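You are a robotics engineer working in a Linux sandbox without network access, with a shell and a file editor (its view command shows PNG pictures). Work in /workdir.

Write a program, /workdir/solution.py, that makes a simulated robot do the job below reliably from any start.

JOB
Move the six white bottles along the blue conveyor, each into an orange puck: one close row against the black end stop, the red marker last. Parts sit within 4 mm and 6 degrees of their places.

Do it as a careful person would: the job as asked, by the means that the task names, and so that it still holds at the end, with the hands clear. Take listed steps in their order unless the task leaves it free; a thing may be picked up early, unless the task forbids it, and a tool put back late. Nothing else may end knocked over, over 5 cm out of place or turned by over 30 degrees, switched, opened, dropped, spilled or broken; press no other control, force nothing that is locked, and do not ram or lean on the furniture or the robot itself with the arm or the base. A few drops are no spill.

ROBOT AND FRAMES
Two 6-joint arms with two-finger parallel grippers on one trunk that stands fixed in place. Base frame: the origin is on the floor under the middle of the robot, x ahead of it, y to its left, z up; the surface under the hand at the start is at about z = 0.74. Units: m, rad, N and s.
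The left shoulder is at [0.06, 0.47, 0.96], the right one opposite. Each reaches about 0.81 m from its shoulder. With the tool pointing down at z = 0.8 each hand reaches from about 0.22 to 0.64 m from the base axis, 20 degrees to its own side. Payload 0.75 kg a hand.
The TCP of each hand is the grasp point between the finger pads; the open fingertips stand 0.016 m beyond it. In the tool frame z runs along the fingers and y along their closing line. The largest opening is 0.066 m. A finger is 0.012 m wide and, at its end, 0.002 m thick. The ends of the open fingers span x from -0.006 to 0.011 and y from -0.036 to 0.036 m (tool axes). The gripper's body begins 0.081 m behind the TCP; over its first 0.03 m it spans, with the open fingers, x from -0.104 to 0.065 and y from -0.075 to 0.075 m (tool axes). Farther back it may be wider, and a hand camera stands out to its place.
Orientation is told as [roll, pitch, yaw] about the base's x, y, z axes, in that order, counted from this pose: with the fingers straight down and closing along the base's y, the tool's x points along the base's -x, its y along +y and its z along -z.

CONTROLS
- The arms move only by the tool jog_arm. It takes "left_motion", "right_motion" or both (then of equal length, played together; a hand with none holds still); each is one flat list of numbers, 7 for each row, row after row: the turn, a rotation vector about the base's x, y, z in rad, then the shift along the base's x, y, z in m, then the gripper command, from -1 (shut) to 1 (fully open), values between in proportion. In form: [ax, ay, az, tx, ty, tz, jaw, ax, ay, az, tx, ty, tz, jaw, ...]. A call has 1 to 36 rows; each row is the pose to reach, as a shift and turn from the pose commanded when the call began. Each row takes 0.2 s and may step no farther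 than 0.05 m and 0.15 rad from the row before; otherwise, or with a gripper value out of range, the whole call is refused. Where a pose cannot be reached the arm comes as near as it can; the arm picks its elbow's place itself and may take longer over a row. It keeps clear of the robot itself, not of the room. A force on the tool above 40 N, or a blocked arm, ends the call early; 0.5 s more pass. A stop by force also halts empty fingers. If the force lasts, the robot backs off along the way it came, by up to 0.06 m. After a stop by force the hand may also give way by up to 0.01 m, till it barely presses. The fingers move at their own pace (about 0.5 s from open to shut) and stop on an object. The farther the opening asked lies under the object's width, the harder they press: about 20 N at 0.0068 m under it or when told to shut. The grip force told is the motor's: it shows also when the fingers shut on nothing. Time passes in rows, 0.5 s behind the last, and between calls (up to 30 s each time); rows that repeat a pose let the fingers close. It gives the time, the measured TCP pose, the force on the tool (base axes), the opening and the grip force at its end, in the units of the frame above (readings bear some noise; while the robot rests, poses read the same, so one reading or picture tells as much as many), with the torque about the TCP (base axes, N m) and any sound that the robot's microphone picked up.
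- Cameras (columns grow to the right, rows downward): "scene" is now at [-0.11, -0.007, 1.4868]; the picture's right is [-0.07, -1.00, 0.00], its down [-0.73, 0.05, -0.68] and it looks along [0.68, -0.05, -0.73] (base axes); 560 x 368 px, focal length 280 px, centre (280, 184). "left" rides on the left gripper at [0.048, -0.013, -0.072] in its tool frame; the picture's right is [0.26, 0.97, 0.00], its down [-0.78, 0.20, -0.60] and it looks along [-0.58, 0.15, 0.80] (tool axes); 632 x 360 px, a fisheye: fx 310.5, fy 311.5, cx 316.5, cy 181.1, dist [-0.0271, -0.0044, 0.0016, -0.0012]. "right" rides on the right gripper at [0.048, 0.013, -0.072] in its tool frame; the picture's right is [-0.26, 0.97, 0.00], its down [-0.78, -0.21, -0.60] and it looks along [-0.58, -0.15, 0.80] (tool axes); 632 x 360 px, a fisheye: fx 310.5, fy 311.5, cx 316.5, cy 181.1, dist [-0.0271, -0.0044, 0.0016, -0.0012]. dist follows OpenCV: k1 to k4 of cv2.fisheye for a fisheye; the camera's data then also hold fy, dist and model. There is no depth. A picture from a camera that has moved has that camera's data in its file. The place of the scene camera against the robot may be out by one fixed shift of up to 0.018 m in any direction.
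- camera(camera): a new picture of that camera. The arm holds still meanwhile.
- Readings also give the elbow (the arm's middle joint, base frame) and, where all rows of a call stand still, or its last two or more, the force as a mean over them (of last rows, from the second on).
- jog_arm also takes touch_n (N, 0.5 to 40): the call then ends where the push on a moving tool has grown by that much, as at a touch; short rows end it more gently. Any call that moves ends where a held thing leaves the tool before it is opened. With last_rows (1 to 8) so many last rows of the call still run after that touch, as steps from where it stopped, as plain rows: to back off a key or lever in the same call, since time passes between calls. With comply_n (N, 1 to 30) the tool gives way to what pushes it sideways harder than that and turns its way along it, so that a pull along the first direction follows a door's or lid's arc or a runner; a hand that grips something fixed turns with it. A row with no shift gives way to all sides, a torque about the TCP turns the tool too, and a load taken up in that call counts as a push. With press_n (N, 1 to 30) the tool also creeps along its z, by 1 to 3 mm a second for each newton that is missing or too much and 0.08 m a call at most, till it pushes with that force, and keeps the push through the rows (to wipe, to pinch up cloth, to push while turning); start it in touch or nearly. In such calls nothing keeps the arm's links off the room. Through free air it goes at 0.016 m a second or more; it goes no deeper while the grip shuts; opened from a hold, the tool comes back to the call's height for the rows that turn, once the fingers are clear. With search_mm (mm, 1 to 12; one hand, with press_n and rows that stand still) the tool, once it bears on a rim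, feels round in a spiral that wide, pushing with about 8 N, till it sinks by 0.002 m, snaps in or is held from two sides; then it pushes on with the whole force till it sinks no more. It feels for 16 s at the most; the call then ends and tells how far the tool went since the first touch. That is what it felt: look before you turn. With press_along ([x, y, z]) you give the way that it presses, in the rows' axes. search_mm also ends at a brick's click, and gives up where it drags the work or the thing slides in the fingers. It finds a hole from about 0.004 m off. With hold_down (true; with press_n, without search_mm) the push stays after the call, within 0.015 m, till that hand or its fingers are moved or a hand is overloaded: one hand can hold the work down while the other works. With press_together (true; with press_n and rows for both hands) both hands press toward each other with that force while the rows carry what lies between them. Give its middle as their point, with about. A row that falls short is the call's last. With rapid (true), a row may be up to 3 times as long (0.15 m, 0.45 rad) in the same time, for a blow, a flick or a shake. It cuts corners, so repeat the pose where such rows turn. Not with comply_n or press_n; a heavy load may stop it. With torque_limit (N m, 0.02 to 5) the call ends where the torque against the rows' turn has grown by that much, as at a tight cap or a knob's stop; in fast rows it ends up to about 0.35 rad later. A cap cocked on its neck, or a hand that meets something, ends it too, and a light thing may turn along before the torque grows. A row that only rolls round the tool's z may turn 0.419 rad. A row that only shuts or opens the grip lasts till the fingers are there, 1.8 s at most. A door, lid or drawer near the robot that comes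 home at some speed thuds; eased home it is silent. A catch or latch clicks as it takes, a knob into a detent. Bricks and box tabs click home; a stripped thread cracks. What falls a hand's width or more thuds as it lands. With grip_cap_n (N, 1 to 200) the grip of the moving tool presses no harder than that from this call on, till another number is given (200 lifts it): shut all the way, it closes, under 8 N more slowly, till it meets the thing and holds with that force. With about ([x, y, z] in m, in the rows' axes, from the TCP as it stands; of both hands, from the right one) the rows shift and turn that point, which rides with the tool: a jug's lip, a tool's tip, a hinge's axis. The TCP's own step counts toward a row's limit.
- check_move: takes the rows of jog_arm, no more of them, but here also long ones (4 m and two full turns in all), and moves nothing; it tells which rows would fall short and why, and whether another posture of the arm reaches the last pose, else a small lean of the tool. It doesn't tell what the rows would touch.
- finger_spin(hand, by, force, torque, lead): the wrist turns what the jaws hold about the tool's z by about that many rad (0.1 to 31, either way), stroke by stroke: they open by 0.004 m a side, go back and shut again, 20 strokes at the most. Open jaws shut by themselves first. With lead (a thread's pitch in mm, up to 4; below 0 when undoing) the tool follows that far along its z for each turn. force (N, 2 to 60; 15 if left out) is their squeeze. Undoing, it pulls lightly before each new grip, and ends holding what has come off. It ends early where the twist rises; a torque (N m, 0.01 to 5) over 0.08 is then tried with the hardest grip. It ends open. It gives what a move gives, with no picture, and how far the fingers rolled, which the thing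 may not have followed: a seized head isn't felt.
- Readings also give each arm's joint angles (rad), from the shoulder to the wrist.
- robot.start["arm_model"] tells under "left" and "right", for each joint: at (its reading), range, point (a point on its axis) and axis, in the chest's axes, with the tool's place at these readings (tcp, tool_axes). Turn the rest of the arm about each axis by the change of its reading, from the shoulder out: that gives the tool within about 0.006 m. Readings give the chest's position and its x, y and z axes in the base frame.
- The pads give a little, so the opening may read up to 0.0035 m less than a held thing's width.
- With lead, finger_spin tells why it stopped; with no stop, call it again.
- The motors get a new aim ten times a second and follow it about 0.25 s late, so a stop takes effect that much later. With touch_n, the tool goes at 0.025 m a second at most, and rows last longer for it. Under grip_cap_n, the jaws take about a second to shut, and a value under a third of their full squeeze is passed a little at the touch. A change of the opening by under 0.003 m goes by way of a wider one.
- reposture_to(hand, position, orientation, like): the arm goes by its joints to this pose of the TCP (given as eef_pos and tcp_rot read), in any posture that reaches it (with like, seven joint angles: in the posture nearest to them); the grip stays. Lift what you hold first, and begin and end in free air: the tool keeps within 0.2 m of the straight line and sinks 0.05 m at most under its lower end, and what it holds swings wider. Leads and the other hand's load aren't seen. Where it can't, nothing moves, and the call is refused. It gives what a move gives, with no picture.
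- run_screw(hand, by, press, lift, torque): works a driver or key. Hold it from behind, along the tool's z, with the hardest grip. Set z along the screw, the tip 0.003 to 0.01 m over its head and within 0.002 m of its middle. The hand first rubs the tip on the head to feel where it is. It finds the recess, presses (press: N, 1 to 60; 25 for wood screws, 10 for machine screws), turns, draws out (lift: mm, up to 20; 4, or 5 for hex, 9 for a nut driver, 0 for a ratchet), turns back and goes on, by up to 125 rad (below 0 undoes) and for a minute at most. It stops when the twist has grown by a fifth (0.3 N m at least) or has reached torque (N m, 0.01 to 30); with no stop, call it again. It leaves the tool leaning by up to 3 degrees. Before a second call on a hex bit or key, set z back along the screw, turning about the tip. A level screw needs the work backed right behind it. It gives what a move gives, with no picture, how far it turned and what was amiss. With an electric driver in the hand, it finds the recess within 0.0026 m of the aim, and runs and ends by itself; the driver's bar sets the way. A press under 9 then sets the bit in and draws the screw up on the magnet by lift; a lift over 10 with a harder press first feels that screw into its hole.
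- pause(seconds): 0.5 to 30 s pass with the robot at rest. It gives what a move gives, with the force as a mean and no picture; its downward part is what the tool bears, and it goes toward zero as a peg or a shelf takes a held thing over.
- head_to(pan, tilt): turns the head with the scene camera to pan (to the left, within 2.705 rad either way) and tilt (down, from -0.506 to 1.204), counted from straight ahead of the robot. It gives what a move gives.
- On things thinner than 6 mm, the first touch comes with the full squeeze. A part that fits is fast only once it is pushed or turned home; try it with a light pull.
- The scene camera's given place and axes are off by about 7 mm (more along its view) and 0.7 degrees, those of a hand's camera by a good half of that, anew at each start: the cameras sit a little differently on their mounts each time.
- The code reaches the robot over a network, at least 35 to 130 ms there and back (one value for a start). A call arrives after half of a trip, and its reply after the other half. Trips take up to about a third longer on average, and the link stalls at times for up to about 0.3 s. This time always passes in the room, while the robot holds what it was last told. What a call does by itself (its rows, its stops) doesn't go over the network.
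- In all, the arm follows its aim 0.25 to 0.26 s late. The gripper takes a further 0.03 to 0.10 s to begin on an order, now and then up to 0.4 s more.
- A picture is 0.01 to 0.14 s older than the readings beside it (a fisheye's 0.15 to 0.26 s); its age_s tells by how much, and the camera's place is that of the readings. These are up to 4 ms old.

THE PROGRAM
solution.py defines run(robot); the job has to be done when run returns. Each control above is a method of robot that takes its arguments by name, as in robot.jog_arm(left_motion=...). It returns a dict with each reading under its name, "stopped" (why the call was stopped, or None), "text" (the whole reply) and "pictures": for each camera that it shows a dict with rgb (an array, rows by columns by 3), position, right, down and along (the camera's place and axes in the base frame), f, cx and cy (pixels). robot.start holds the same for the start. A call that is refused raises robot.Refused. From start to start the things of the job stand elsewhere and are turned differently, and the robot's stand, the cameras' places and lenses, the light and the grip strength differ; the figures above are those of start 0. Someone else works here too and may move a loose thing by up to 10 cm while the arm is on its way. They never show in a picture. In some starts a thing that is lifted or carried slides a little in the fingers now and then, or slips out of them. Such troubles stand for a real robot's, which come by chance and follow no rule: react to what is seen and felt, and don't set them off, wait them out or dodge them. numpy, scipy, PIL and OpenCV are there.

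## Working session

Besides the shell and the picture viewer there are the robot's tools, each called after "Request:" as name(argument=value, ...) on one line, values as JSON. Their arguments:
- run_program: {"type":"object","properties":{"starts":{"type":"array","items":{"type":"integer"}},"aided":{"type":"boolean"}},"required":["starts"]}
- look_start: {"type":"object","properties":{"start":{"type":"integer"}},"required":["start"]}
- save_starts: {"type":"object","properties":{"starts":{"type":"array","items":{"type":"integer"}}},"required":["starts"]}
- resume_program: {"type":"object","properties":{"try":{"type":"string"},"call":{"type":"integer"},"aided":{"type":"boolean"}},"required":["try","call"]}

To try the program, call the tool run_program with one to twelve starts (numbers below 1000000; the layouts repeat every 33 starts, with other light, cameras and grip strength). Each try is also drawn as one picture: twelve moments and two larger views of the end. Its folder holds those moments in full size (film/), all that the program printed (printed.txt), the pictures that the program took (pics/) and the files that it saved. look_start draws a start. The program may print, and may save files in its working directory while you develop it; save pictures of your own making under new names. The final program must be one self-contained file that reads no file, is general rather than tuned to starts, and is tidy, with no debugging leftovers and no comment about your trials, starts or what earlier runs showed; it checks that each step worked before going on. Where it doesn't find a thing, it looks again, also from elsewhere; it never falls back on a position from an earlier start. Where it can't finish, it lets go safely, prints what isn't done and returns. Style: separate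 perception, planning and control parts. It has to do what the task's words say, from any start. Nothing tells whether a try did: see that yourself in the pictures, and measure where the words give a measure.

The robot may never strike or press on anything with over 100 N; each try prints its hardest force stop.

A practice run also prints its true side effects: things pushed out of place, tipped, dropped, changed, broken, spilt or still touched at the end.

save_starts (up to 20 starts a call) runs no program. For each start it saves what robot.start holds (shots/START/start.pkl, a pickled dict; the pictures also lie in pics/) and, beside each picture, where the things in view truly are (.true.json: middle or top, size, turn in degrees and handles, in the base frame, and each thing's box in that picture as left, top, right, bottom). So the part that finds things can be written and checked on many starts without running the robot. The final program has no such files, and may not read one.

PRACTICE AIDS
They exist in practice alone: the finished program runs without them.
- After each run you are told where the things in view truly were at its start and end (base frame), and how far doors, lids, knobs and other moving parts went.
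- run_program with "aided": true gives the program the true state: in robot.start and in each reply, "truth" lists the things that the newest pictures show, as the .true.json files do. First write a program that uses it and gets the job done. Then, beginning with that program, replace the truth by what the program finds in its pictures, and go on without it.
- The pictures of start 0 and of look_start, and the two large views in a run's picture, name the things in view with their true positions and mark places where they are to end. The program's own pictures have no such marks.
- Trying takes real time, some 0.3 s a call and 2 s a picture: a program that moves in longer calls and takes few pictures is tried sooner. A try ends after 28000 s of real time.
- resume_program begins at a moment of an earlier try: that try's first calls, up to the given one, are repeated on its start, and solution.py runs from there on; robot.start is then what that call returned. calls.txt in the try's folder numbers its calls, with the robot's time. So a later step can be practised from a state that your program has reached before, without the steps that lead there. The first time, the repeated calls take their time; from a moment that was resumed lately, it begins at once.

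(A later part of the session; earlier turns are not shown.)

View /workdir/v/a.png

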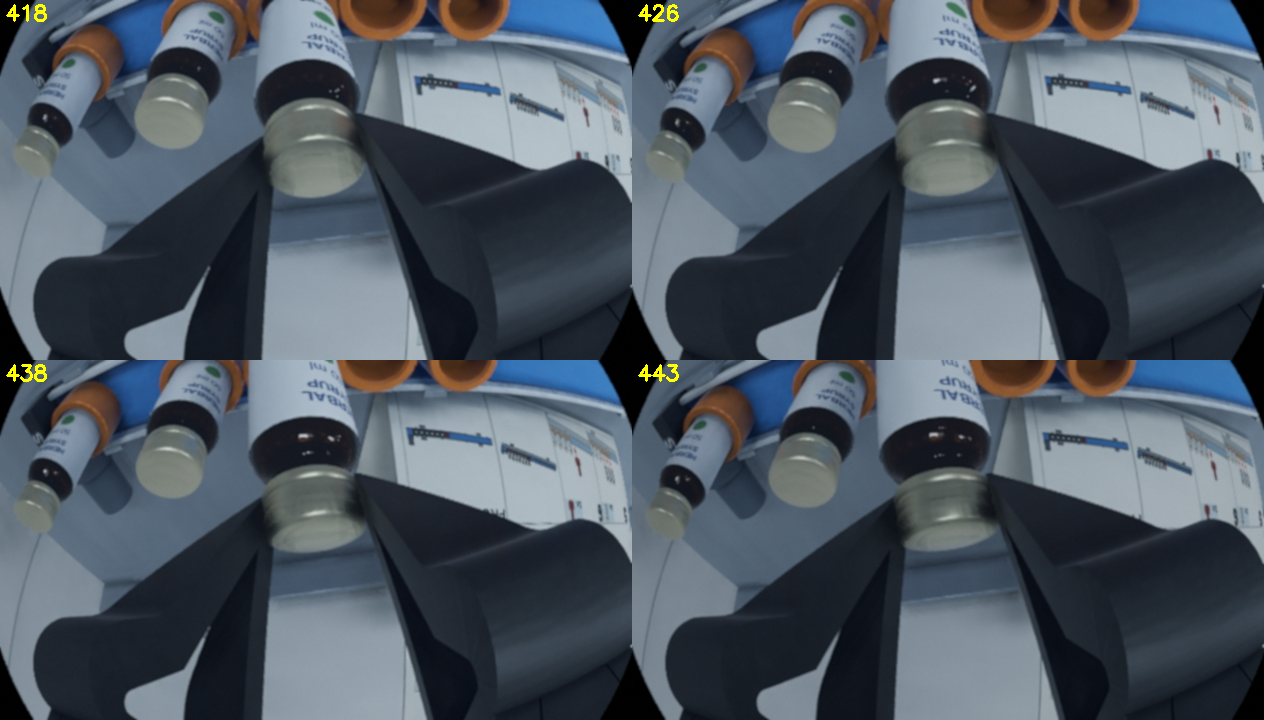

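```bash
cd /workdir && ls && wc -l src/*.py && cat build.sh && cat src/a_*.py
```

```text
__pycache__
an1.py
an2.py
an3.py
an4.py
an5.py
an6.py
an7.py
an8.py
build.sh
devlog.py
dv.py
e1.py
e2.py
e3.py
e4.py
e5.py
e6.py
ed.py
exp1.py
exp2.py
exp3.py
exp4.py
exp5.py
exp6.py
geo.py
jl.py
pics
runs
shots
snap.py
solution.py
src
src_008
src_009
src_012
src_015pre
src_016
start0
t1.py
t10.py
t11.py
t12.py
t13.py
t14.py
t15.py
t16.py
t17.py
t18.py
t19.py
t2.py
t20.py
t21.py
t22.py
t23.py
t3.py
t4.py
t5.py
t6.py
t7.py
t8.py
t9.py
tr.py
v
   218 src/a_model.py
   883 src/b_percep.py
   369 src/c_plan.py
   340 src/d_ctrl.py
   244 src/e_job.py
  2054 total
cd /workdir; if [ "$1" = final ]; then cat src/[a-e]_*.py > solution.py; else cat src/[a-e]_*.py devlog.py > solution.py; fi; python3 -m py_compile solution.py; wc -l solution.py
"""Build a close row of bottles in pucks against the conveyor's end stop, the red marker last."""
from collections import Counter, namedtuple
from functools import partial

import cv2
import numpy as np
from scipy.ndimage import gaussian_filter1d, map_coordinates
from scipy.spatial import ConvexHull
from scipy.spatial.transform import Rotation

# ======================================================================================
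# Geometry: poses, the arms' kinematics and the shapes of the things
# ======================================================================================

HANDS = ("right", "left")
UP = np.array([0.0, 0.0, 1.0])


def turn(vector):
    return cv2.Rodrigues(np.asarray(vector, float))[0]


def turn_vector(matrix):
    return Rotation.from_matrix(matrix).as_rotvec()


def turn_onto(a, b):
    """The least turn that takes one unit vector to another."""
    axis = np.cross(a, b)
    return turn(unit(axis) * np.arctan2(length(axis), a @ b))


def about_y(angle):
    c, s = np.cos(angle), np.sin(angle)
    return np.array([[c, 0, s], [0, 1, 0], [-s, 0, c]])


def about_z(angle):
    c, s = np.cos(angle), np.sin(angle)
    return np.array([[c, -s, 0], [s, c, 0], [0, 0, 1]])


def length(vector):
    return np.linalg.norm(vector, axis=-1)


def sideways(vector):
    return length(vector[..., :2])


def unit(vector):
    return vector / np.maximum(length(vector), 1e-12)[..., None]


def spread_out(points, gap):
    """The points in their order, without those that lie within the gap of one that is kept."""
    kept = []
    for point in points:
        if all(length(point - other) > gap for other in kept):
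            kept.append(point)
    return kept


class Pose:
    """A rigid placement. `a @ b` chains poses, `a @ points` carries points."""

    def __init__(self, p=(0, 0, 0), R=None):
        self.p = np.array(p, float)
        self.R = np.eye(3) if R is None else R

    def __matmul__(self, other):
        if isinstance(other, Pose):
            return Pose(self.p + self.R @ other.p, self.R @ other.R)
        return np.asarray(other, float) @ self.R.T + self.p

    def inverse(self):
        return Pose(-self.R.T @ self.p, self.R.T)

    def shifted(self, shift):
        return Pose(self.p + shift, self.R)

    def turned(self, vector, pivot):
        rotation = turn(vector)
        return Pose(pivot + rotation @ (self.p - pivot), rotation @ self.R)

    def toward(self, other, share):
        return Pose(self.p + share * (other.p - self.p), turn(share * self.turn_to(other)) @ self.R)

    def turn_to(self, other):
        return turn_vector(other.R @ self.R.T)

    def lean(self):
        return float(np.arccos(np.clip(self.R[2, 2], -1, 1)))


def along_axis(point, axis):
    """A pose at the point whose z runs along the axis."""
    x = unit(np.cross(axis, np.eye(3)[np.argmin(np.abs(axis))]))
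    return Pose(point, np.column_stack([x, np.cross(axis, x), axis]))


class Solid:
    """A convex body, for telling what hides what."""

    def __init__(self, corners):
        self.planes = np.unique(ConvexHull(corners).equations.round(7), axis=0)

    def blocks(self, eye, points):
        """Which of the sight lines from the eye to the points pass through the body."""
        slope = (points - eye) @ self.planes[:, :3].T
        reach = -(self.planes[:, :3] @ eye + self.planes[:, 3]) / np.where(slope == 0, 1e-12, slope)
        enter = np.where(slope < 0, reach, 0.0).max(axis=1)
        return enter < np.where(slope >= 0, reach, 1.0).min(axis=1).clip(max=1.0)


def box_corners(xs, ys, zs):
    return np.array([(x, y, z) for x in xs for y in ys for z in zs])


def ring(radius, z, angles):
    return np.stack([radius * np.cos(angles), radius * np.sin(angles), np.full(np.shape(angles), z)], -1)


def prism(radius, low, high):
    angles = np.linspace(0, 2 * np.pi, 12, endpoint=False)
    return Solid(np.vstack([ring(radius, low, angles), ring(radius, high, angles)]))


SHOULDER = {"left": np.array([0.06, 0.47, 0.96]), "right": np.array([0.06, -0.47, 0.96])}
UPPER_ARM = np.array([0.05955, 0.0, 0.3])
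FOREARM = 0.3
WRIST_TO_TCP = 0.19974
ELBOW_OFFSET = np.arctan2(UPPER_ARM[0], UPPER_ARM[2])
TOOL_DOWN = np.diag([-1.0, 1.0, -1.0])
MAX_OPENING = 0.066


def links(hand, q):
    """Poses of the upper arm, the forearm and the tool."""
    upper = Pose(SHOULDER[hand], about_z(q[0]) @ about_y(q[1]))
    fore = Pose(upper @ UPPER_ARM, upper.R @ about_y(q[2]))
    R = fore.R @ about_z(q[3]) @ about_y(q[4]) @ about_z(q[5])
    return upper, fore, Pose(fore.p + FOREARM * fore.R[:, 2] + WRIST_TO_TCP * R[:, 2], R)


def forward(hand, q):
    return links(hand, q)[2]


def inverse(hand, tool, longest=1.0):
    """Joint angles with the elbow up. The wrist is drawn in level to keep within the longest span."""
    wrist = tool.p - WRIST_TO_TCP * tool.R[:, 2] - SHOULDER[hand]
    wrist[:2] *= min(1.0, np.sqrt(max(longest ** 2 - wrist[2] ** 2, 0.01)) / sideways(wrist))
    span, upper = length(wrist), length(UPPER_ARM)
    lift = np.arccos(np.clip((upper ** 2 + span ** 2 - FOREARM ** 2) / (2 * upper * span), -1, 1))
    bend = np.arccos(np.clip((span ** 2 - upper ** 2 - FOREARM ** 2) / (2 * upper * FOREARM), -1, 1))
    q0 = np.arctan2(wrist[1], wrist[0])
    q1 = np.arctan2(length(wrist[:2]), wrist[2]) - lift - ELBOW_OFFSET
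    q2 = bend + ELBOW_OFFSET
    M = (about_z(q0) @ about_y(q1 + q2)).T @ tool.R
    return np.array([q0, q1, q2, np.arctan2(M[1, 2], M[0, 2]), np.arccos(np.clip(M[2, 2], -1, 1)),
                     np.arctan2(M[2, 1], -M[2, 0])])


def tool_axes(heading, tilt):
    """Fingers closing level; they point down, swung out by tilt toward the heading."""
    return about_z(heading) @ about_y(-tilt) @ TOOL_DOWN


def read_tool(reply, hand):
    R = Rotation.from_euler("xyz", reply[hand + "_tcp_rot"]).as_matrix() @ TOOL_DOWN
    return Pose(reply[hand + "_eef_pos"], R)


# The finger on the tool's +y side, y counted from half the opening.
PAD = np.array([0.0029, 0.0, 0.011])
FINGER_BACK = np.array([[-0.0021, -0.0003, 0.016], [-0.0244, 0.0055, -0.05]])
FINGER_END = np.array([[-0.0021, -0.0003, 0.016], [0.0078, -0.0003, 0.016]])
FINGER_FRONT = np.array([[0.0078, 0.0007, 0.016], [0.0195, 0.0235, -0.04]])
FINGER_CORNERS = np.vstack([box_corners((-0.003, 0.009), (-0.001, 0.002), (0.0165,)),
                            box_corners((-0.025, 0.021), (0.004, 0.025), (-0.04,))])
KNUCKLE_CORNERS = np.vstack([box_corners((-0.025, 0.022), (0.003, 0.032), (-0.036,)),
                             box_corners((-0.028, 0.028), (0.004, 0.034), (-0.046, -0.08))])
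BODY_CORNERS = box_corners((-0.104, 0.065), (-0.075, 0.075), (-0.081, -0.111))

PLATFORM_FRONT, PLATFORM_TOP = 0.185, 0.835

TABLE_Z = 0.74
BELT_Z = 0.802
BELT_LENGTH = 0.82
BELT_HALF_WIDTH = 0.028
FRAME_HALF_WIDTH = 0.036
RAIL_INNER, RAIL_OUTER, RAIL_FOOT, RAIL_TOP = 0.027, 0.0325, 0.004, 0.013
STOP_THICKNESS, STOP_GAP, STOP_HEIGHT = 0.012, 0.0035, 0.0352

PUCK_RADIUS, PUCK_HOLE, PUCK_HEIGHT, PUCK_FLOOR = 0.025, 0.0185, 0.028, 0.006
BOTTLE_RADIUS, LABEL_LOW, LABEL_HIGH = 0.0175, 0.0075, 0.0683
CAP_RADIUS, CAP_LOW, BOTTLE_HEIGHT = 0.014, 0.0817, 0.0964
STEM_RADIUS, MARKER_HEIGHT = 0.012, 0.096
BOTTLES = 6

# Each kind of thing as a stack of cylinders: radius, foot, top.
SHAPES = {
    "puck": [(PUCK_RADIUS, 0.0, PUCK_HEIGHT)],
    "bottle": [(BOTTLE_RADIUS, 0.0, LABEL_HIGH), (CAP_RADIUS, CAP_LOW, BOTTLE_HEIGHT)],
    "marker": [(PUCK_RADIUS, 0.0, PUCK_HEIGHT), (STEM_RADIUS, PUCK_HEIGHT, MARKER_HEIGHT)],
}
HEIGHT = {kind: shape[-1][2] for kind, shape in SHAPES.items()}


def lowest(kind, foot, axis):
    """The height of a thing's lowest point."""
    return foot[..., 2] + np.min([z * axis[..., 2] - radius * sideways(axis) for radius, *ends in SHAPES[kind] for z in ends], axis=0)


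def slot(index):
    """How far upstream of the stop the middle of a piece of the close row lies, with a hair's gap before each."""
    return PUCK_RADIUS + 0.0008 + index * (2 * PUCK_RADIUS + 0.00035)
```

```bash
cd /workdir && sed -n 1,460p src/b_percep.py
```

```text
# ======================================================================================
# Perception: pictures, outlines, and one estimate of the things and of the arms' errors
# ======================================================================================


def ramp(value, low, high):
    return np.clip((value - low) / (high - low), 0.0, 1.0)


class Picture:
    """A camera picture with its lens and its colour-balanced channels."""

    def __init__(self, data):
        self.focal = np.array([data["f"], data.get("fy", data["f"])], float)
        self.centre = np.array([data["cx"], data["cy"]], float)
        self.dist = np.array(data["dist"]) if data.get("model") == "fisheye" else None
        u, _, vt = np.linalg.svd(np.array([data["right"], data["down"], data["along"]], float).T)
        self.given_pose = Pose(data["position"], u @ vt)

        rgb = np.asarray(data["rgb"], np.float32)
        self.size = np.array(rgb.shape[1::-1])
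        sparse = rgb[::4, ::4].reshape(-1, 3)
        top, low = sparse.max(axis=1), sparse.min(axis=1)
        plain = (top > 0.55 * np.percentile(top, 80)) & (top - low < 0.42 * top)
        red, green, blue = np.moveaxis(rgb / np.median(sparse[plain], axis=0), -1, 0)
        light = np.maximum(np.maximum(red, green), blue)
        warmth = (red - blue) / (red + blue + 0.25)
        yellowish = ramp((green - blue) / np.maximum(red - blue, 0.05), 0.14, 0.26)
        self.channels = {
            "warm": red - blue,
            "cold": np.maximum(blue - red, 0.0),
            "light": np.minimum(light, 0.9),
            "dark": -np.minimum(light, 0.7),
            "white": red,
            "orange": ramp(warmth, 0.15, 0.3) * yellowish,
            "red": ramp(warmth, 0.15, 0.3) * (1 - yellowish),
            "blue": ramp(-warmth, 0.12, 0.22) * ramp(blue - red, 0.2, 0.36),
            "black": 1 - ramp(light, 0.35, 0.6),
            "pale": ramp(np.minimum(red, green), 0.45, 0.75),
            "cream": ramp(warmth, 0.0, 0.05) * ramp(green, 0.45, 0.75),
        }

    def project(self, points):
        """Pixels of points given in the camera's frame."""
        radial = np.maximum(length(points[..., :2]), 1e-12)
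        angle = np.arctan2(radial, points[..., 2])
        if self.dist is None:
            spread = np.tan(np.minimum(angle, 1.4))
        else:
            angle = np.minimum(angle, 1.6)
            spread = angle * np.polyval([*self.dist[::-1], 1.0], angle ** 2)
        return points[..., :2] * (spread / radial)[..., None] * self.focal + self.centre

    def gradient(self, points):
        """How the pixels change with the points: n x 2 x 3."""
        pixels = self.project(points)
        return np.stack([(self.project(points + step) - pixels) / 1e-6 for step in 1e-6 * np.eye(3)], -1)

    def contains(self, pixels, margin=4):
        inside = np.all((pixels > margin) & (pixels < self.size - 1 - margin), axis=-1)
        if self.dist is not None:
            inside &= length(pixels - self.centre) < self.size[0] / 2 - margin
        return inside

    def sample(self, channel, pixels):
        return map_coordinates(self.channels[channel], [pixels[..., 1], pixels[..., 0]], order=1, mode="nearest")

    def find_edges(self, channel, pixels, normals, reach):
        """Offset along each normal of the steepest fall of the channel, and how steep it is."""
        offsets = np.arange(-np.ceil(reach.max()) - 4, np.ceil(reach.max()) + 4.25, 0.5)
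        probes = pixels[:, None] + normals[:, None] * offsets[:, None]
        falls = [-2 * gaussian_filter1d(self.sample(name, probes), 2.0, axis=1, order=1)
                 for name in (("white", "warm") if channel == "any" else (channel,))]
        fall = np.hypot(falls[0], 2 * falls[1]) if channel == "any" else falls[0]
        nearness = np.abs(offsets) / reach[:, None]
        peaks = (fall >= np.roll(fall, 1, axis=1)) & (fall >= np.roll(fall, -1, axis=1)) & (nearness <= 1) & self.contains(probes)
        best = np.argmax(fall * (1 - 0.5 * nearness ** 2) * peaks, axis=1).clip(1, len(offsets) - 2)
        rows = np.arange(len(pixels))
        before, peak, after = fall[rows, best - 1], fall[rows, best], fall[rows, best + 1]
        offset = offsets[best] + (0.25 * (before - after) / np.minimum(before - 2 * peak + after, -1e-9)).clip(-0.5, 0.5)
        return offset, peak * peaks[rows, best]


# ---- Outlines: points on an edge, with its tangent and the way out, in the thing's frame.

Outline = namedtuple("Outline", "name channel points tangents outward")
EDGE_CONTRAST = {"warm": 0.03, "cold": 0.04, "light": 0.04, "dark": 0.03, "white": 0.04, "any": 0.025}


def arc(name, channel, radius, z, angles, outward=None):
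    radial = ring(1.0, 0.0, angles)
    outward = radial if outward is None else np.tile(outward, (len(angles), 1))
    return Outline(name, channel, ring(radius, z, angles), np.cross(UP, radial), outward)


def line(name, channel, start, end, outward, count):
    start, end = np.array(start), np.array(end)
    points = start + np.linspace(0.08, 0.92, count)[:, None] * (end - start)
    return Outline(name, channel, points, np.tile(unit(end - start), (count, 1)), np.tile(outward, (count, 1)))


def facing(eye, radius):
    """The bearing of the eye from a cylinder's axis, and half the angle of the side that it sees."""
    return np.arctan2(eye[1], eye[0]), np.arccos(min(1.0, radius / max(length(eye[:2]), 1e-9)))


def flanks(name, channel, eye, radius, low, high, count):
    bearing, half = facing(eye, radius)
    return [line(name, channel, ring(radius, low, angle), ring(radius, high, angle), ring(1.0, 0.0, angle), count)
            for angle in (bearing - half, bearing + half) if half > 0.5]


def rim(name, channel, eye, radius, z, near, count, share=0.92):
    """The near or far part of a cylinder's rim, as part of its silhouette."""
    bearing, half = facing(eye, radius)
    angles = np.linspace(-share, share, count) * (half if near else np.pi - half) + bearing + (0 if near else np.pi)
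    return [arc(name, channel, radius, z, angles)] if not near or half > 0.4 else []


def band_edge(name, eye, radius, z, outward):
    """Where a light band round a bottle ends on the dark glass."""
    bearing, half = facing(eye, radius)
    return [arc(name, "light", radius, z, bearing + half * np.linspace(-0.8, 0.8, 12), outward)] if half > 0.5 else []


def disc_outlines(name, eye):
    return (rim(name + " top", "warm", eye, PUCK_RADIUS, PUCK_HEIGHT, eye[2] < PUCK_HEIGHT, 18)
            + rim(name + " foot", "warm", eye, PUCK_RADIUS, 0.0, eye[2] > 0.0, 12 if eye[2] > 0.0 else 18)
            + flanks(name + " side", "warm", eye, PUCK_RADIUS, 0.0, PUCK_HEIGHT, 4))


def puck_outlines(eye):
    angles = np.linspace(0, 2 * np.pi, 20, endpoint=False)
    hole = arc("hole", "white", PUCK_HOLE, PUCK_HEIGHT, angles)
    return disc_outlines("puck", eye) + ([hole._replace(outward=-hole.outward)] if eye[2] > PUCK_HEIGHT else [])


def marker_outlines(eye):
    return (disc_outlines("base", eye) + rim("stem top", "warm", eye, STEM_RADIUS, MARKER_HEIGHT, eye[2] < MARKER_HEIGHT, 8)
            + flanks("stem side", "warm", eye, STEM_RADIUS, PUCK_HEIGHT + 0.015, MARKER_HEIGHT, 8))


def bottle_outlines(eye):
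    from_above = eye[2] - BOTTLE_HEIGHT > 0.3 * sideways(eye)
    return (band_edge("label top", eye, BOTTLE_RADIUS, LABEL_HIGH, UP)
            + band_edge("label foot", eye, BOTTLE_RADIUS, LABEL_LOW, -UP)
            + band_edge("cap foot", eye, CAP_RADIUS, CAP_LOW, -UP)
            + flanks("label side", "any", eye, BOTTLE_RADIUS, LABEL_LOW, LABEL_HIGH, 10)
            + flanks("cap side", "any", eye, CAP_RADIUS, CAP_LOW, BOTTLE_HEIGHT, 3)
            + (rim("cap top", "any", eye, CAP_RADIUS, BOTTLE_HEIGHT, False, 10) if from_above else []))


def belt_outlines(eye):
    """The borders of the blue: a rail's upper edge, the belt's own edge, and the stop."""
    found = []
    for side in (-1, 1):
        across = side * eye[0]
        rail = across > RAIL_INNER
        x, z = (RAIL_INNER, RAIL_TOP) if rail else (RAIL_INNER, RAIL_FOOT)
        name = "rail top" if rail else "rail foot"
        if not rail and x + (x - across) * z / (eye[2] - z) > BELT_HALF_WIDTH:
            x, z, name = BELT_HALF_WIDTH, 0.0, "belt edge"
        outward = np.array([side, 0, 0]) if not rail else np.array([side, 0, -1.0])
        for start in np.arange(0.0, BELT_LENGTH - 0.1, 0.2):
            found.append(line(name, "cold", (side * x, start, z), (side * x, start + 0.2, z), outward, 14))
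    if eye[1] > 0.01:
        found.append(line("stop foot", "cold", (-0.018, 0, STOP_GAP), (0.018, 0, STOP_GAP), (0, -1.0, 1.0), 8))
    for y, outward, shown in ((0.0, 1.0, eye[1] < -0.003), (-STOP_THICKNESS, -1.0, eye[1] > -STOP_THICKNESS)):
        if shown:
            found.append(line("stop top", "dark", (-0.033, y, STOP_HEIGHT), (0.033, y, STOP_HEIGHT), (0, outward, 1.0), 10))
    return found


def finger_outlines(opening):
    found = []
    for side in (-1, 1):
        for edge, outward, count in ((FINGER_BACK, (-1.0, 0, 0), 14), (FINGER_END, UP, 5), (FINGER_FRONT, (1.0, 0, 0), 14)):
            start, end = (edge + (0, opening / 2, 0)) * (1, side, 1)
            cut = (0.2, 0.8) if edge is FINGER_END else (0.0, 0.85)
            found.append(line("finger", "dark", *(start + share * (end - start) for share in cut), outward, count))
    return found


OUTLINES = {"puck": puck_outlines, "bottle": bottle_outlines, "marker": marker_outlines, "belt": belt_outlines}
# Blur and shading shift each kind of edge outward by about so many pixels.
EDGE_SHIFT = {"puck top": -0.1, "puck foot": -0.8, "puck side": -0.35, "hole": 0.1, "base top": -0.45, "base foot": -0.55,
              "base side": -0.25, "stem top": 0.0, "stem side": -0.25, "label top": 0.1, "label foot": 0.25,
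              "label side": 0.5, "cap foot": -0.15, "cap side": -0.1, "cap top": -0.5, "rail top": 0.3, "rail foot": 0.0,
              "belt edge": 0.3, "stop foot": -0.2, "stop top": -0.2, "finger": 0.0}
SOLIDS = {kind: [prism(r - 0.0003, low + 0.0005, high - 0.0005) for r, low, high in shape]
          for kind, shape in SHAPES.items()}
SOLIDS["belt"] = [Solid(box_corners(xs, ys, zs)) for xs, ys, zs in (
    ((-FRAME_HALF_WIDTH, FRAME_HALF_WIDTH), (-0.05, BELT_LENGTH), (TABLE_Z - BELT_Z, -0.001)),
    ((-RAIL_OUTER, -RAIL_INNER - 0.001), (0, BELT_LENGTH), (0.0, RAIL_TOP - 0.001)),
    ((RAIL_INNER + 0.001, RAIL_OUTER), (0, BELT_LENGTH), (RAIL_FOOT + 0.001, RAIL_TOP - 0.001)),
    ((-FRAME_HALF_WIDTH, FRAME_HALF_WIDTH), (0.001 - STOP_THICKNESS, -0.001), (STOP_GAP, STOP_HEIGHT - 0.001)))]
FINGER_SOLIDS = {side: [Solid(corners * (1, side, 1)) for corners in (FINGER_CORNERS, KNUCKLE_CORNERS)] for side in (-1, 1)}
ARM_SOLIDS = (prism(0.06, 0.0, 0.32), prism(0.05, -0.04, 0.34),
              Solid(np.vstack([BODY_CORNERS, box_corners((-0.04, 0.04), (-0.04, 0.04), (-0.24,))])))


# ---- Templates: where a thing shows which colour and where not, +x pointing at the camera.

def fan(radius, z, first, last, count):
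    return ring(radius, z, np.radians(np.linspace(first, last, count)))


TEMPLATES = {
    "puck": [("orange", 1, fan(0.0215, PUCK_HEIGHT, 0, 330, 12)),
             ("orange", -1, np.vstack([fan(0.031, PUCK_HEIGHT, 90, 270, 7), fan(0.031, 0.0, -60, 60, 5)]))],
    "marker": [("red", 1, np.vstack([fan(0.02, PUCK_HEIGHT, -90, 90, 5), fan(0.025, 0.018, -50, 50, 3),
                                     [(0, 0, z) for z in (0.05, 0.07, 0.085, 0.094)]])),
               ("red", -1, np.vstack([fan(0.017, MARKER_HEIGHT, 90, 270, 5), fan(0.031, 0.003, -80, 80, 5)]))],
    "bottle": [("black", 1, fan(0.0165, 0.0725, -50, 50, 5)),
               ("pale", 1, np.vstack([fan(BOTTLE_RADIUS, z, -45, 45, 3) for z in (0.063, 0.047, 0.033)])),
               ("cream", 1, np.vstack([fan(CAP_RADIUS, 0.089, -45, 45, 3), fan(0.007, BOTTLE_HEIGHT, 0, 270, 4)])),
               ("black", -1, fan(0.0235, 0.070, -90, 90, 2))],
}
TEMPLATE_MIDDLE = {"puck": PUCK_HEIGHT, "marker": 0.05, "bottle": 0.07}
TEMPLATE_PASS = {"puck": 0.55, "marker": 0.55, "bottle": 0.5}
TEMPLATE_FAIL = {"puck": 0.6, "marker": 0.5, "bottle": 0.15}


# The same for things that may lie any way, and the colour and height of a point that always shows.
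DISC_INSIDE = np.vstack([fan(0.021, z, 0, 300, 6) for z in (0.003, 0.025)])
DISC_OUTSIDE = np.vstack([fan(0.03, 0.032, 90, 270, 6), fan(0.03, -0.004, -90, 90, 6)])
TUMBLED_TEMPLATES = {
    "puck": [("orange", 1, DISC_INSIDE), ("orange", -1, DISC_OUTSIDE)],
    "marker": [("red", 1, np.vstack([fan(0.008, z, -90, 90, 2) for z in (0.055, 0.075, 0.092)])), ("red", 1, DISC_INSIDE),
               ("red", -1, np.vstack([DISC_OUTSIDE[6:], fan(0.018, 0.101, 90, 270, 4), fan(0.018, 0.07, -90, 90, 2)]))],
    "bottle": TEMPLATES["bottle"],
}
HALLMARK = {"puck": ("orange", 0.014), "marker": ("red", 0.014), "bottle": ("black", 0.075)}


def directions(count):
    """Unit vectors spread evenly over the sphere."""
    z = np.linspace(-1, 1, count)
    return ring(np.sqrt(1 - z ** 2), 0.0, 2.4 * np.arange(count)) + z[:, None] * UP


def template_values(picture, eye, spots, channel, points, axes=UP, mirror=1.0):
    """A template's points round each spot, the channel's values there, and which lie in the picture."""
    across = unit(np.cross(axes, eye.p - spots))
    places = spots[:, None] + points @ np.stack([mirror * np.cross(across, axes), across, np.broadcast_to(axes, spots.shape)], axis=1)
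    pixels = picture.project(eye.inverse() @ places)
    return places, picture.sample(channel, pixels), picture.contains(pixels, 1)


def absent(picture, eye, kind, spot, hidden):
    """Whether the picture has a clear view of the spot and lacks the colours of such a thing there."""
    spots, score = np.vstack([spot, spot + ring(0.004, 0.0, np.arange(6.0))]), 1.0
    for channel, sign, points in TEMPLATES[kind]:
        if sign > 0:
            places, value, shown = template_values(picture, eye, spots, channel, points)
            shown &= ~hidden(places.reshape(-1, 3)).reshape(shown.shape)
            if shown.mean() < 0.55:
                return False
            score = score * (value * shown).sum(axis=1) / np.maximum(shown.sum(axis=1), 1)
    return score.max() < TEMPLATE_FAIL[kind]


def detect(picture, eye, kind, spots, hidden):
    """Those of the spots where a thing of the kind stands, the surest first."""
    score = np.ones(len(spots))
    for channel, sign, points in TEMPLATES[kind]:
        places, value, shown = template_values(picture, eye, spots, channel, points)
        value = value if sign > 0 else 1 - value
        promising = np.flatnonzero((value * shown).mean(axis=1) > 0.3)
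        shown[promising] &= ~hidden(places[promising].reshape(-1, 3)).reshape(-1, len(points))
        score *= (value * shown).sum(axis=1) / np.maximum(shown.sum(axis=1), (0.7 if sign > 0 else 0.5) * len(points))
        spots, score = spots[score > TEMPLATE_PASS[kind]], score[score > TEMPLATE_PASS[kind]]
    found = []
    while len(spots):
        distance = length(spots - spots[np.argmax(score)])
        weight = np.maximum(score - 0.88 * score.max(), 0) * (distance < 0.012)
        found.append(weight @ spots / weight.sum())
        spots, score = spots[distance > 0.03], score[distance > 0.03]
    return found


def detect_tumbled(picture, eye, kind, region, hidden):
    """Poses in which a thing of the kind, lying any way in the region, would look like the picture; the likeliest first."""
    channel, height = HALLMARK[kind]
    pixels = picture.project(eye.inverse() @ region)
    anchors = region[picture.contains(pixels) & (picture.sample(channel, pixels) > 0.7)]
    anchors = anchors[~hidden(anchors)]
    anchors, axes = anchors[::len(anchors) // 3000 + 1], directions(160)
    anchors, axes = np.repeat(anchors, len(axes), axis=0), np.tile(axes, (len(anchors), 1))
    spots = anchors - height * axes
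    keep = np.flatnonzero(lowest(kind, spots, axes) > TABLE_Z - 0.008)
    for careful in (False, True):
        score = np.ones(len(keep))
        for channel, sign, points in TUMBLED_TEMPLATES[kind]:
            from_below = np.sum((eye.p - spots[keep]) * axes[keep], axis=1, keepdims=True) < 0
            places, value, shown = template_values(picture, eye, spots[keep], channel, points, axes[keep], np.where(from_below, sign, 1))
            if careful:
                shown &= ~hidden(places.reshape(-1, 3)).reshape(shown.shape)
            score *= ((value if sign > 0 else 1 - value) * shown).sum(axis=1) / np.maximum(shown.sum(axis=1), 0.6 * len(points))
            keep, score = keep[score > 0.25], score[score > 0.25]
        keep = keep[np.argsort(-score)[:3000]]
    found = []
    while len(keep) and len(found) < 8:
        found.append(along_axis(spots[keep[0]], axes[keep[0]]))
        keep = keep[(length(anchors[keep] - anchors[keep[0]]) > 0.025) | (axes[keep] @ axes[keep[0]] < 0.88)]
    return found


def grid(xs, ys, z, step):
    return box_corners(np.arange(*xs, step), np.arange(*ys, step), (z,))


def detect_belt(picture, eye):
    """The belt's rough pose: its origin at the foot of the stop, its y against the flow."""
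    step = 0.004
    xs, ys = np.arange(0.35, 0.85, step), np.arange(-0.85, 0.85, step)
    plane = np.stack([*np.meshgrid(xs, ys, indexing="ij"), np.full((len(xs), len(ys)), BELT_Z)], -1)
    pixels = picture.project(eye.inverse() @ plane)
    blue = (picture.sample("blue", pixels) > 0.5) & picture.contains(pixels, 1)
    count, labels, stats, _ = cv2.connectedComponentsWithStats(blue.astype(np.uint8), connectivity=4)
    strips = [k for k in range(1, count) if stats[k, cv2.CC_STAT_WIDTH] * step > 0.3
              and 0.02 < stats[k, cv2.CC_STAT_AREA] / stats[k, cv2.CC_STAT_WIDTH] * step < 0.065]
    if not strips:
        return None
    strip = plane[labels == max(strips, key=lambda k: stats[k, cv2.CC_STAT_AREA])]
    end = np.percentile(strip[:, 1], 0.4)
    free = strip[(strip[:, 1] > end + 0.03) & (strip[:, 1] < end + 0.4)]
    slope, x = np.polyfit(free[:, 1] - end, free[:, 0], 1)
    return Pose((x - 0.003, end + 0.004, BELT_Z), about_z(-np.arctan(slope)))


# ---- The estimate

class Belief:
    """A Gaussian over named blocks of numbers."""

    def __init__(self):
        self.mean, self.cov, self.block = np.zeros(0), np.zeros((0, 0)), {}

    def restart(self, key, sigma):
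        if key not in self.block:
            self.block[key] = np.arange(len(self.mean), len(self.mean) + len(sigma))
            self.mean, self.cov = np.pad(self.mean, (0, len(sigma))), np.pad(self.cov, (0, len(sigma)))
        at = self.block[key]
        self.mean[at] = self.cov[at] = self.cov[:, at] = 0.0
        self.loosen(key, np.maximum(sigma, 1e-6))

    def loosen(self, key, sigma):
        at = self.block[key]
        self.cov[at, at] += np.square(sigma)

    def loosen_along(self, key, change):
        at = self.block[key]
        self.cov[np.ix_(at, at)] += np.outer(change, change)

    def solve(self, rows, misfit):
        """The mean and covariance once `rows @ change = misfit` is measured with unit noise."""
        cov = np.linalg.solve(np.eye(len(self.mean)) + self.cov @ (rows.T @ rows), self.cov)
        return self.mean + cov @ (rows.T @ misfit), (cov + cov.T) / 2

    def take(self, rows, misfit):
        self.mean, self.cov = self.solve(rows, misfit)

    def save(self):
        return self.mean.copy(), self.cov.copy()

    def restore(self, saved):
        self.mean, self.cov = saved[0].copy(), saved[1].copy()


class Thing:
    """One thing: `base` is its pose in the room, or in the tool of its holder, before correction.

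    It is missing if it is not at that place, upset if it may lie any way, and fallen if it is known not to stand.
    """

    def __init__(self, kind, name):
        self.kind, self.name = kind, name
        self.base = self.holder = None
        self.pivot = np.zeros(3)
        self.confirmed = self.missing = self.upset = self.fallen = False
        self.support = self.shown = 0

    def unaccounted(self):
        return self.base is None or self.missing or self.upset


Sighting = namedtuple("Sighting", "kind foot pixel")
Pairing = namedtuple("Pairing", "surprise thing sighting rows misfit")
Edges = namedtuple("Edges", "owner name rows misfit sharp scale pixels normals")

# Per arm: joint zeros, shift of the shoulder, shift and turn of the camera on its mount.
ARM_DOUBT = np.r_[0.015, 0.012, 0.012, 0.06, 0.025, 0.06, [0.006] * 3, [0.004] * 3, [0.005] * 3]
ARM_DRIFT = np.r_[[0.0004] * 3, [0.001] * 3, [0.0002] * 3, [0.0] * 6]
SCENE_DOUBT = np.r_[[0.013] * 3, [0.012] * 3]
SCENE_DRIFT = np.r_[[0.0002] * 3, [0.0004] * 3]
THING_DRIFT = np.r_[0.0001, 0.0001, [0.0] * 4]
GRIPPING_DOUBT = np.r_[0.001, 0.0004, 0.001, [0.008] * 3]
TUMBLED_DOUBT = np.r_[[0.008] * 3, [0.2] * 3]


def sliding(sigma):
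    """The doubt about a thing that stands on a level surface."""
    return np.array([sigma, sigma, 0, 0, 0, 0])


def held_doubt(shift, pivot):
    """A held thing slides along the pads and pivots about the closing line, but hardly otherwise."""
    return np.array([shift, 0.0002, shift, 0.003, pivot, 0.003])


class World:
    """Keeps track of all things and learns, from the same pictures, where the hands truly are."""

    def __init__(self, start):
        self.belief = Belief()
        self.belief.restart("scene", SCENE_DOUBT)
        self.belief.restart("bias", np.ones(len(EDGE_SHIFT)))
        self.mounts, self.joints, self.opening = {}, {}, {}
        for hand in HANDS:
            self.belief.restart(hand, ARM_DOUBT)
            self.mounts[hand] = read_tool(start, hand).inverse() @ Picture(start["pictures"][hand]).given_pose
        self.belt = Thing("belt", "belt")
        self.pucks = [Thing("puck", f"puck {k + 1}") for k in range(BOTTLES)]
        self.bottles = [Thing("bottle", f"bottle {k + 1}") for k in range(BOTTLES)]
        self.marker = Thing("marker", "marker")
        self.things = [self.marker] + self.pucks + self.bottles
        for thing in self.things + [self.belt]:
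            self.belief.restart(thing.name, np.zeros(6))
        self.aligned, self.snags = set(), []
        self.note(start)

    def note(self, reply):
        for hand in HANDS:
            self.joints[hand] = inverse(hand, read_tool(reply, hand))
            self.opening[hand] = reply[hand + "_opening"]

    # Poses under the present estimate, or under the trial values `state`.

    def values(self, key, state=None):
        return (self.belief.mean if state is None else state)[self.belief.block[key]]

    def tool(self, hand, state=None):
        return self.tool_at(hand, self.joints[hand], state)

    def tool_at(self, hand, joints, state=None):
        errors = self.values(hand, state)
        return forward(hand, joints + errors[:6]).shifted(errors[6:9])

    def joints_for(self, hand, tool, longest=1.0):
        """The joint readings at which the tool truly has this pose."""
        errors = self.values(hand)
        return inverse(hand, tool.shifted(-errors[6:9]), longest) - errors[:6]

    def own_pose(self, thing, state=None):
        change = self.values(thing.name, state)
        return thing.base.turned(change[3:], thing.pivot).shifted(change[:3])
```

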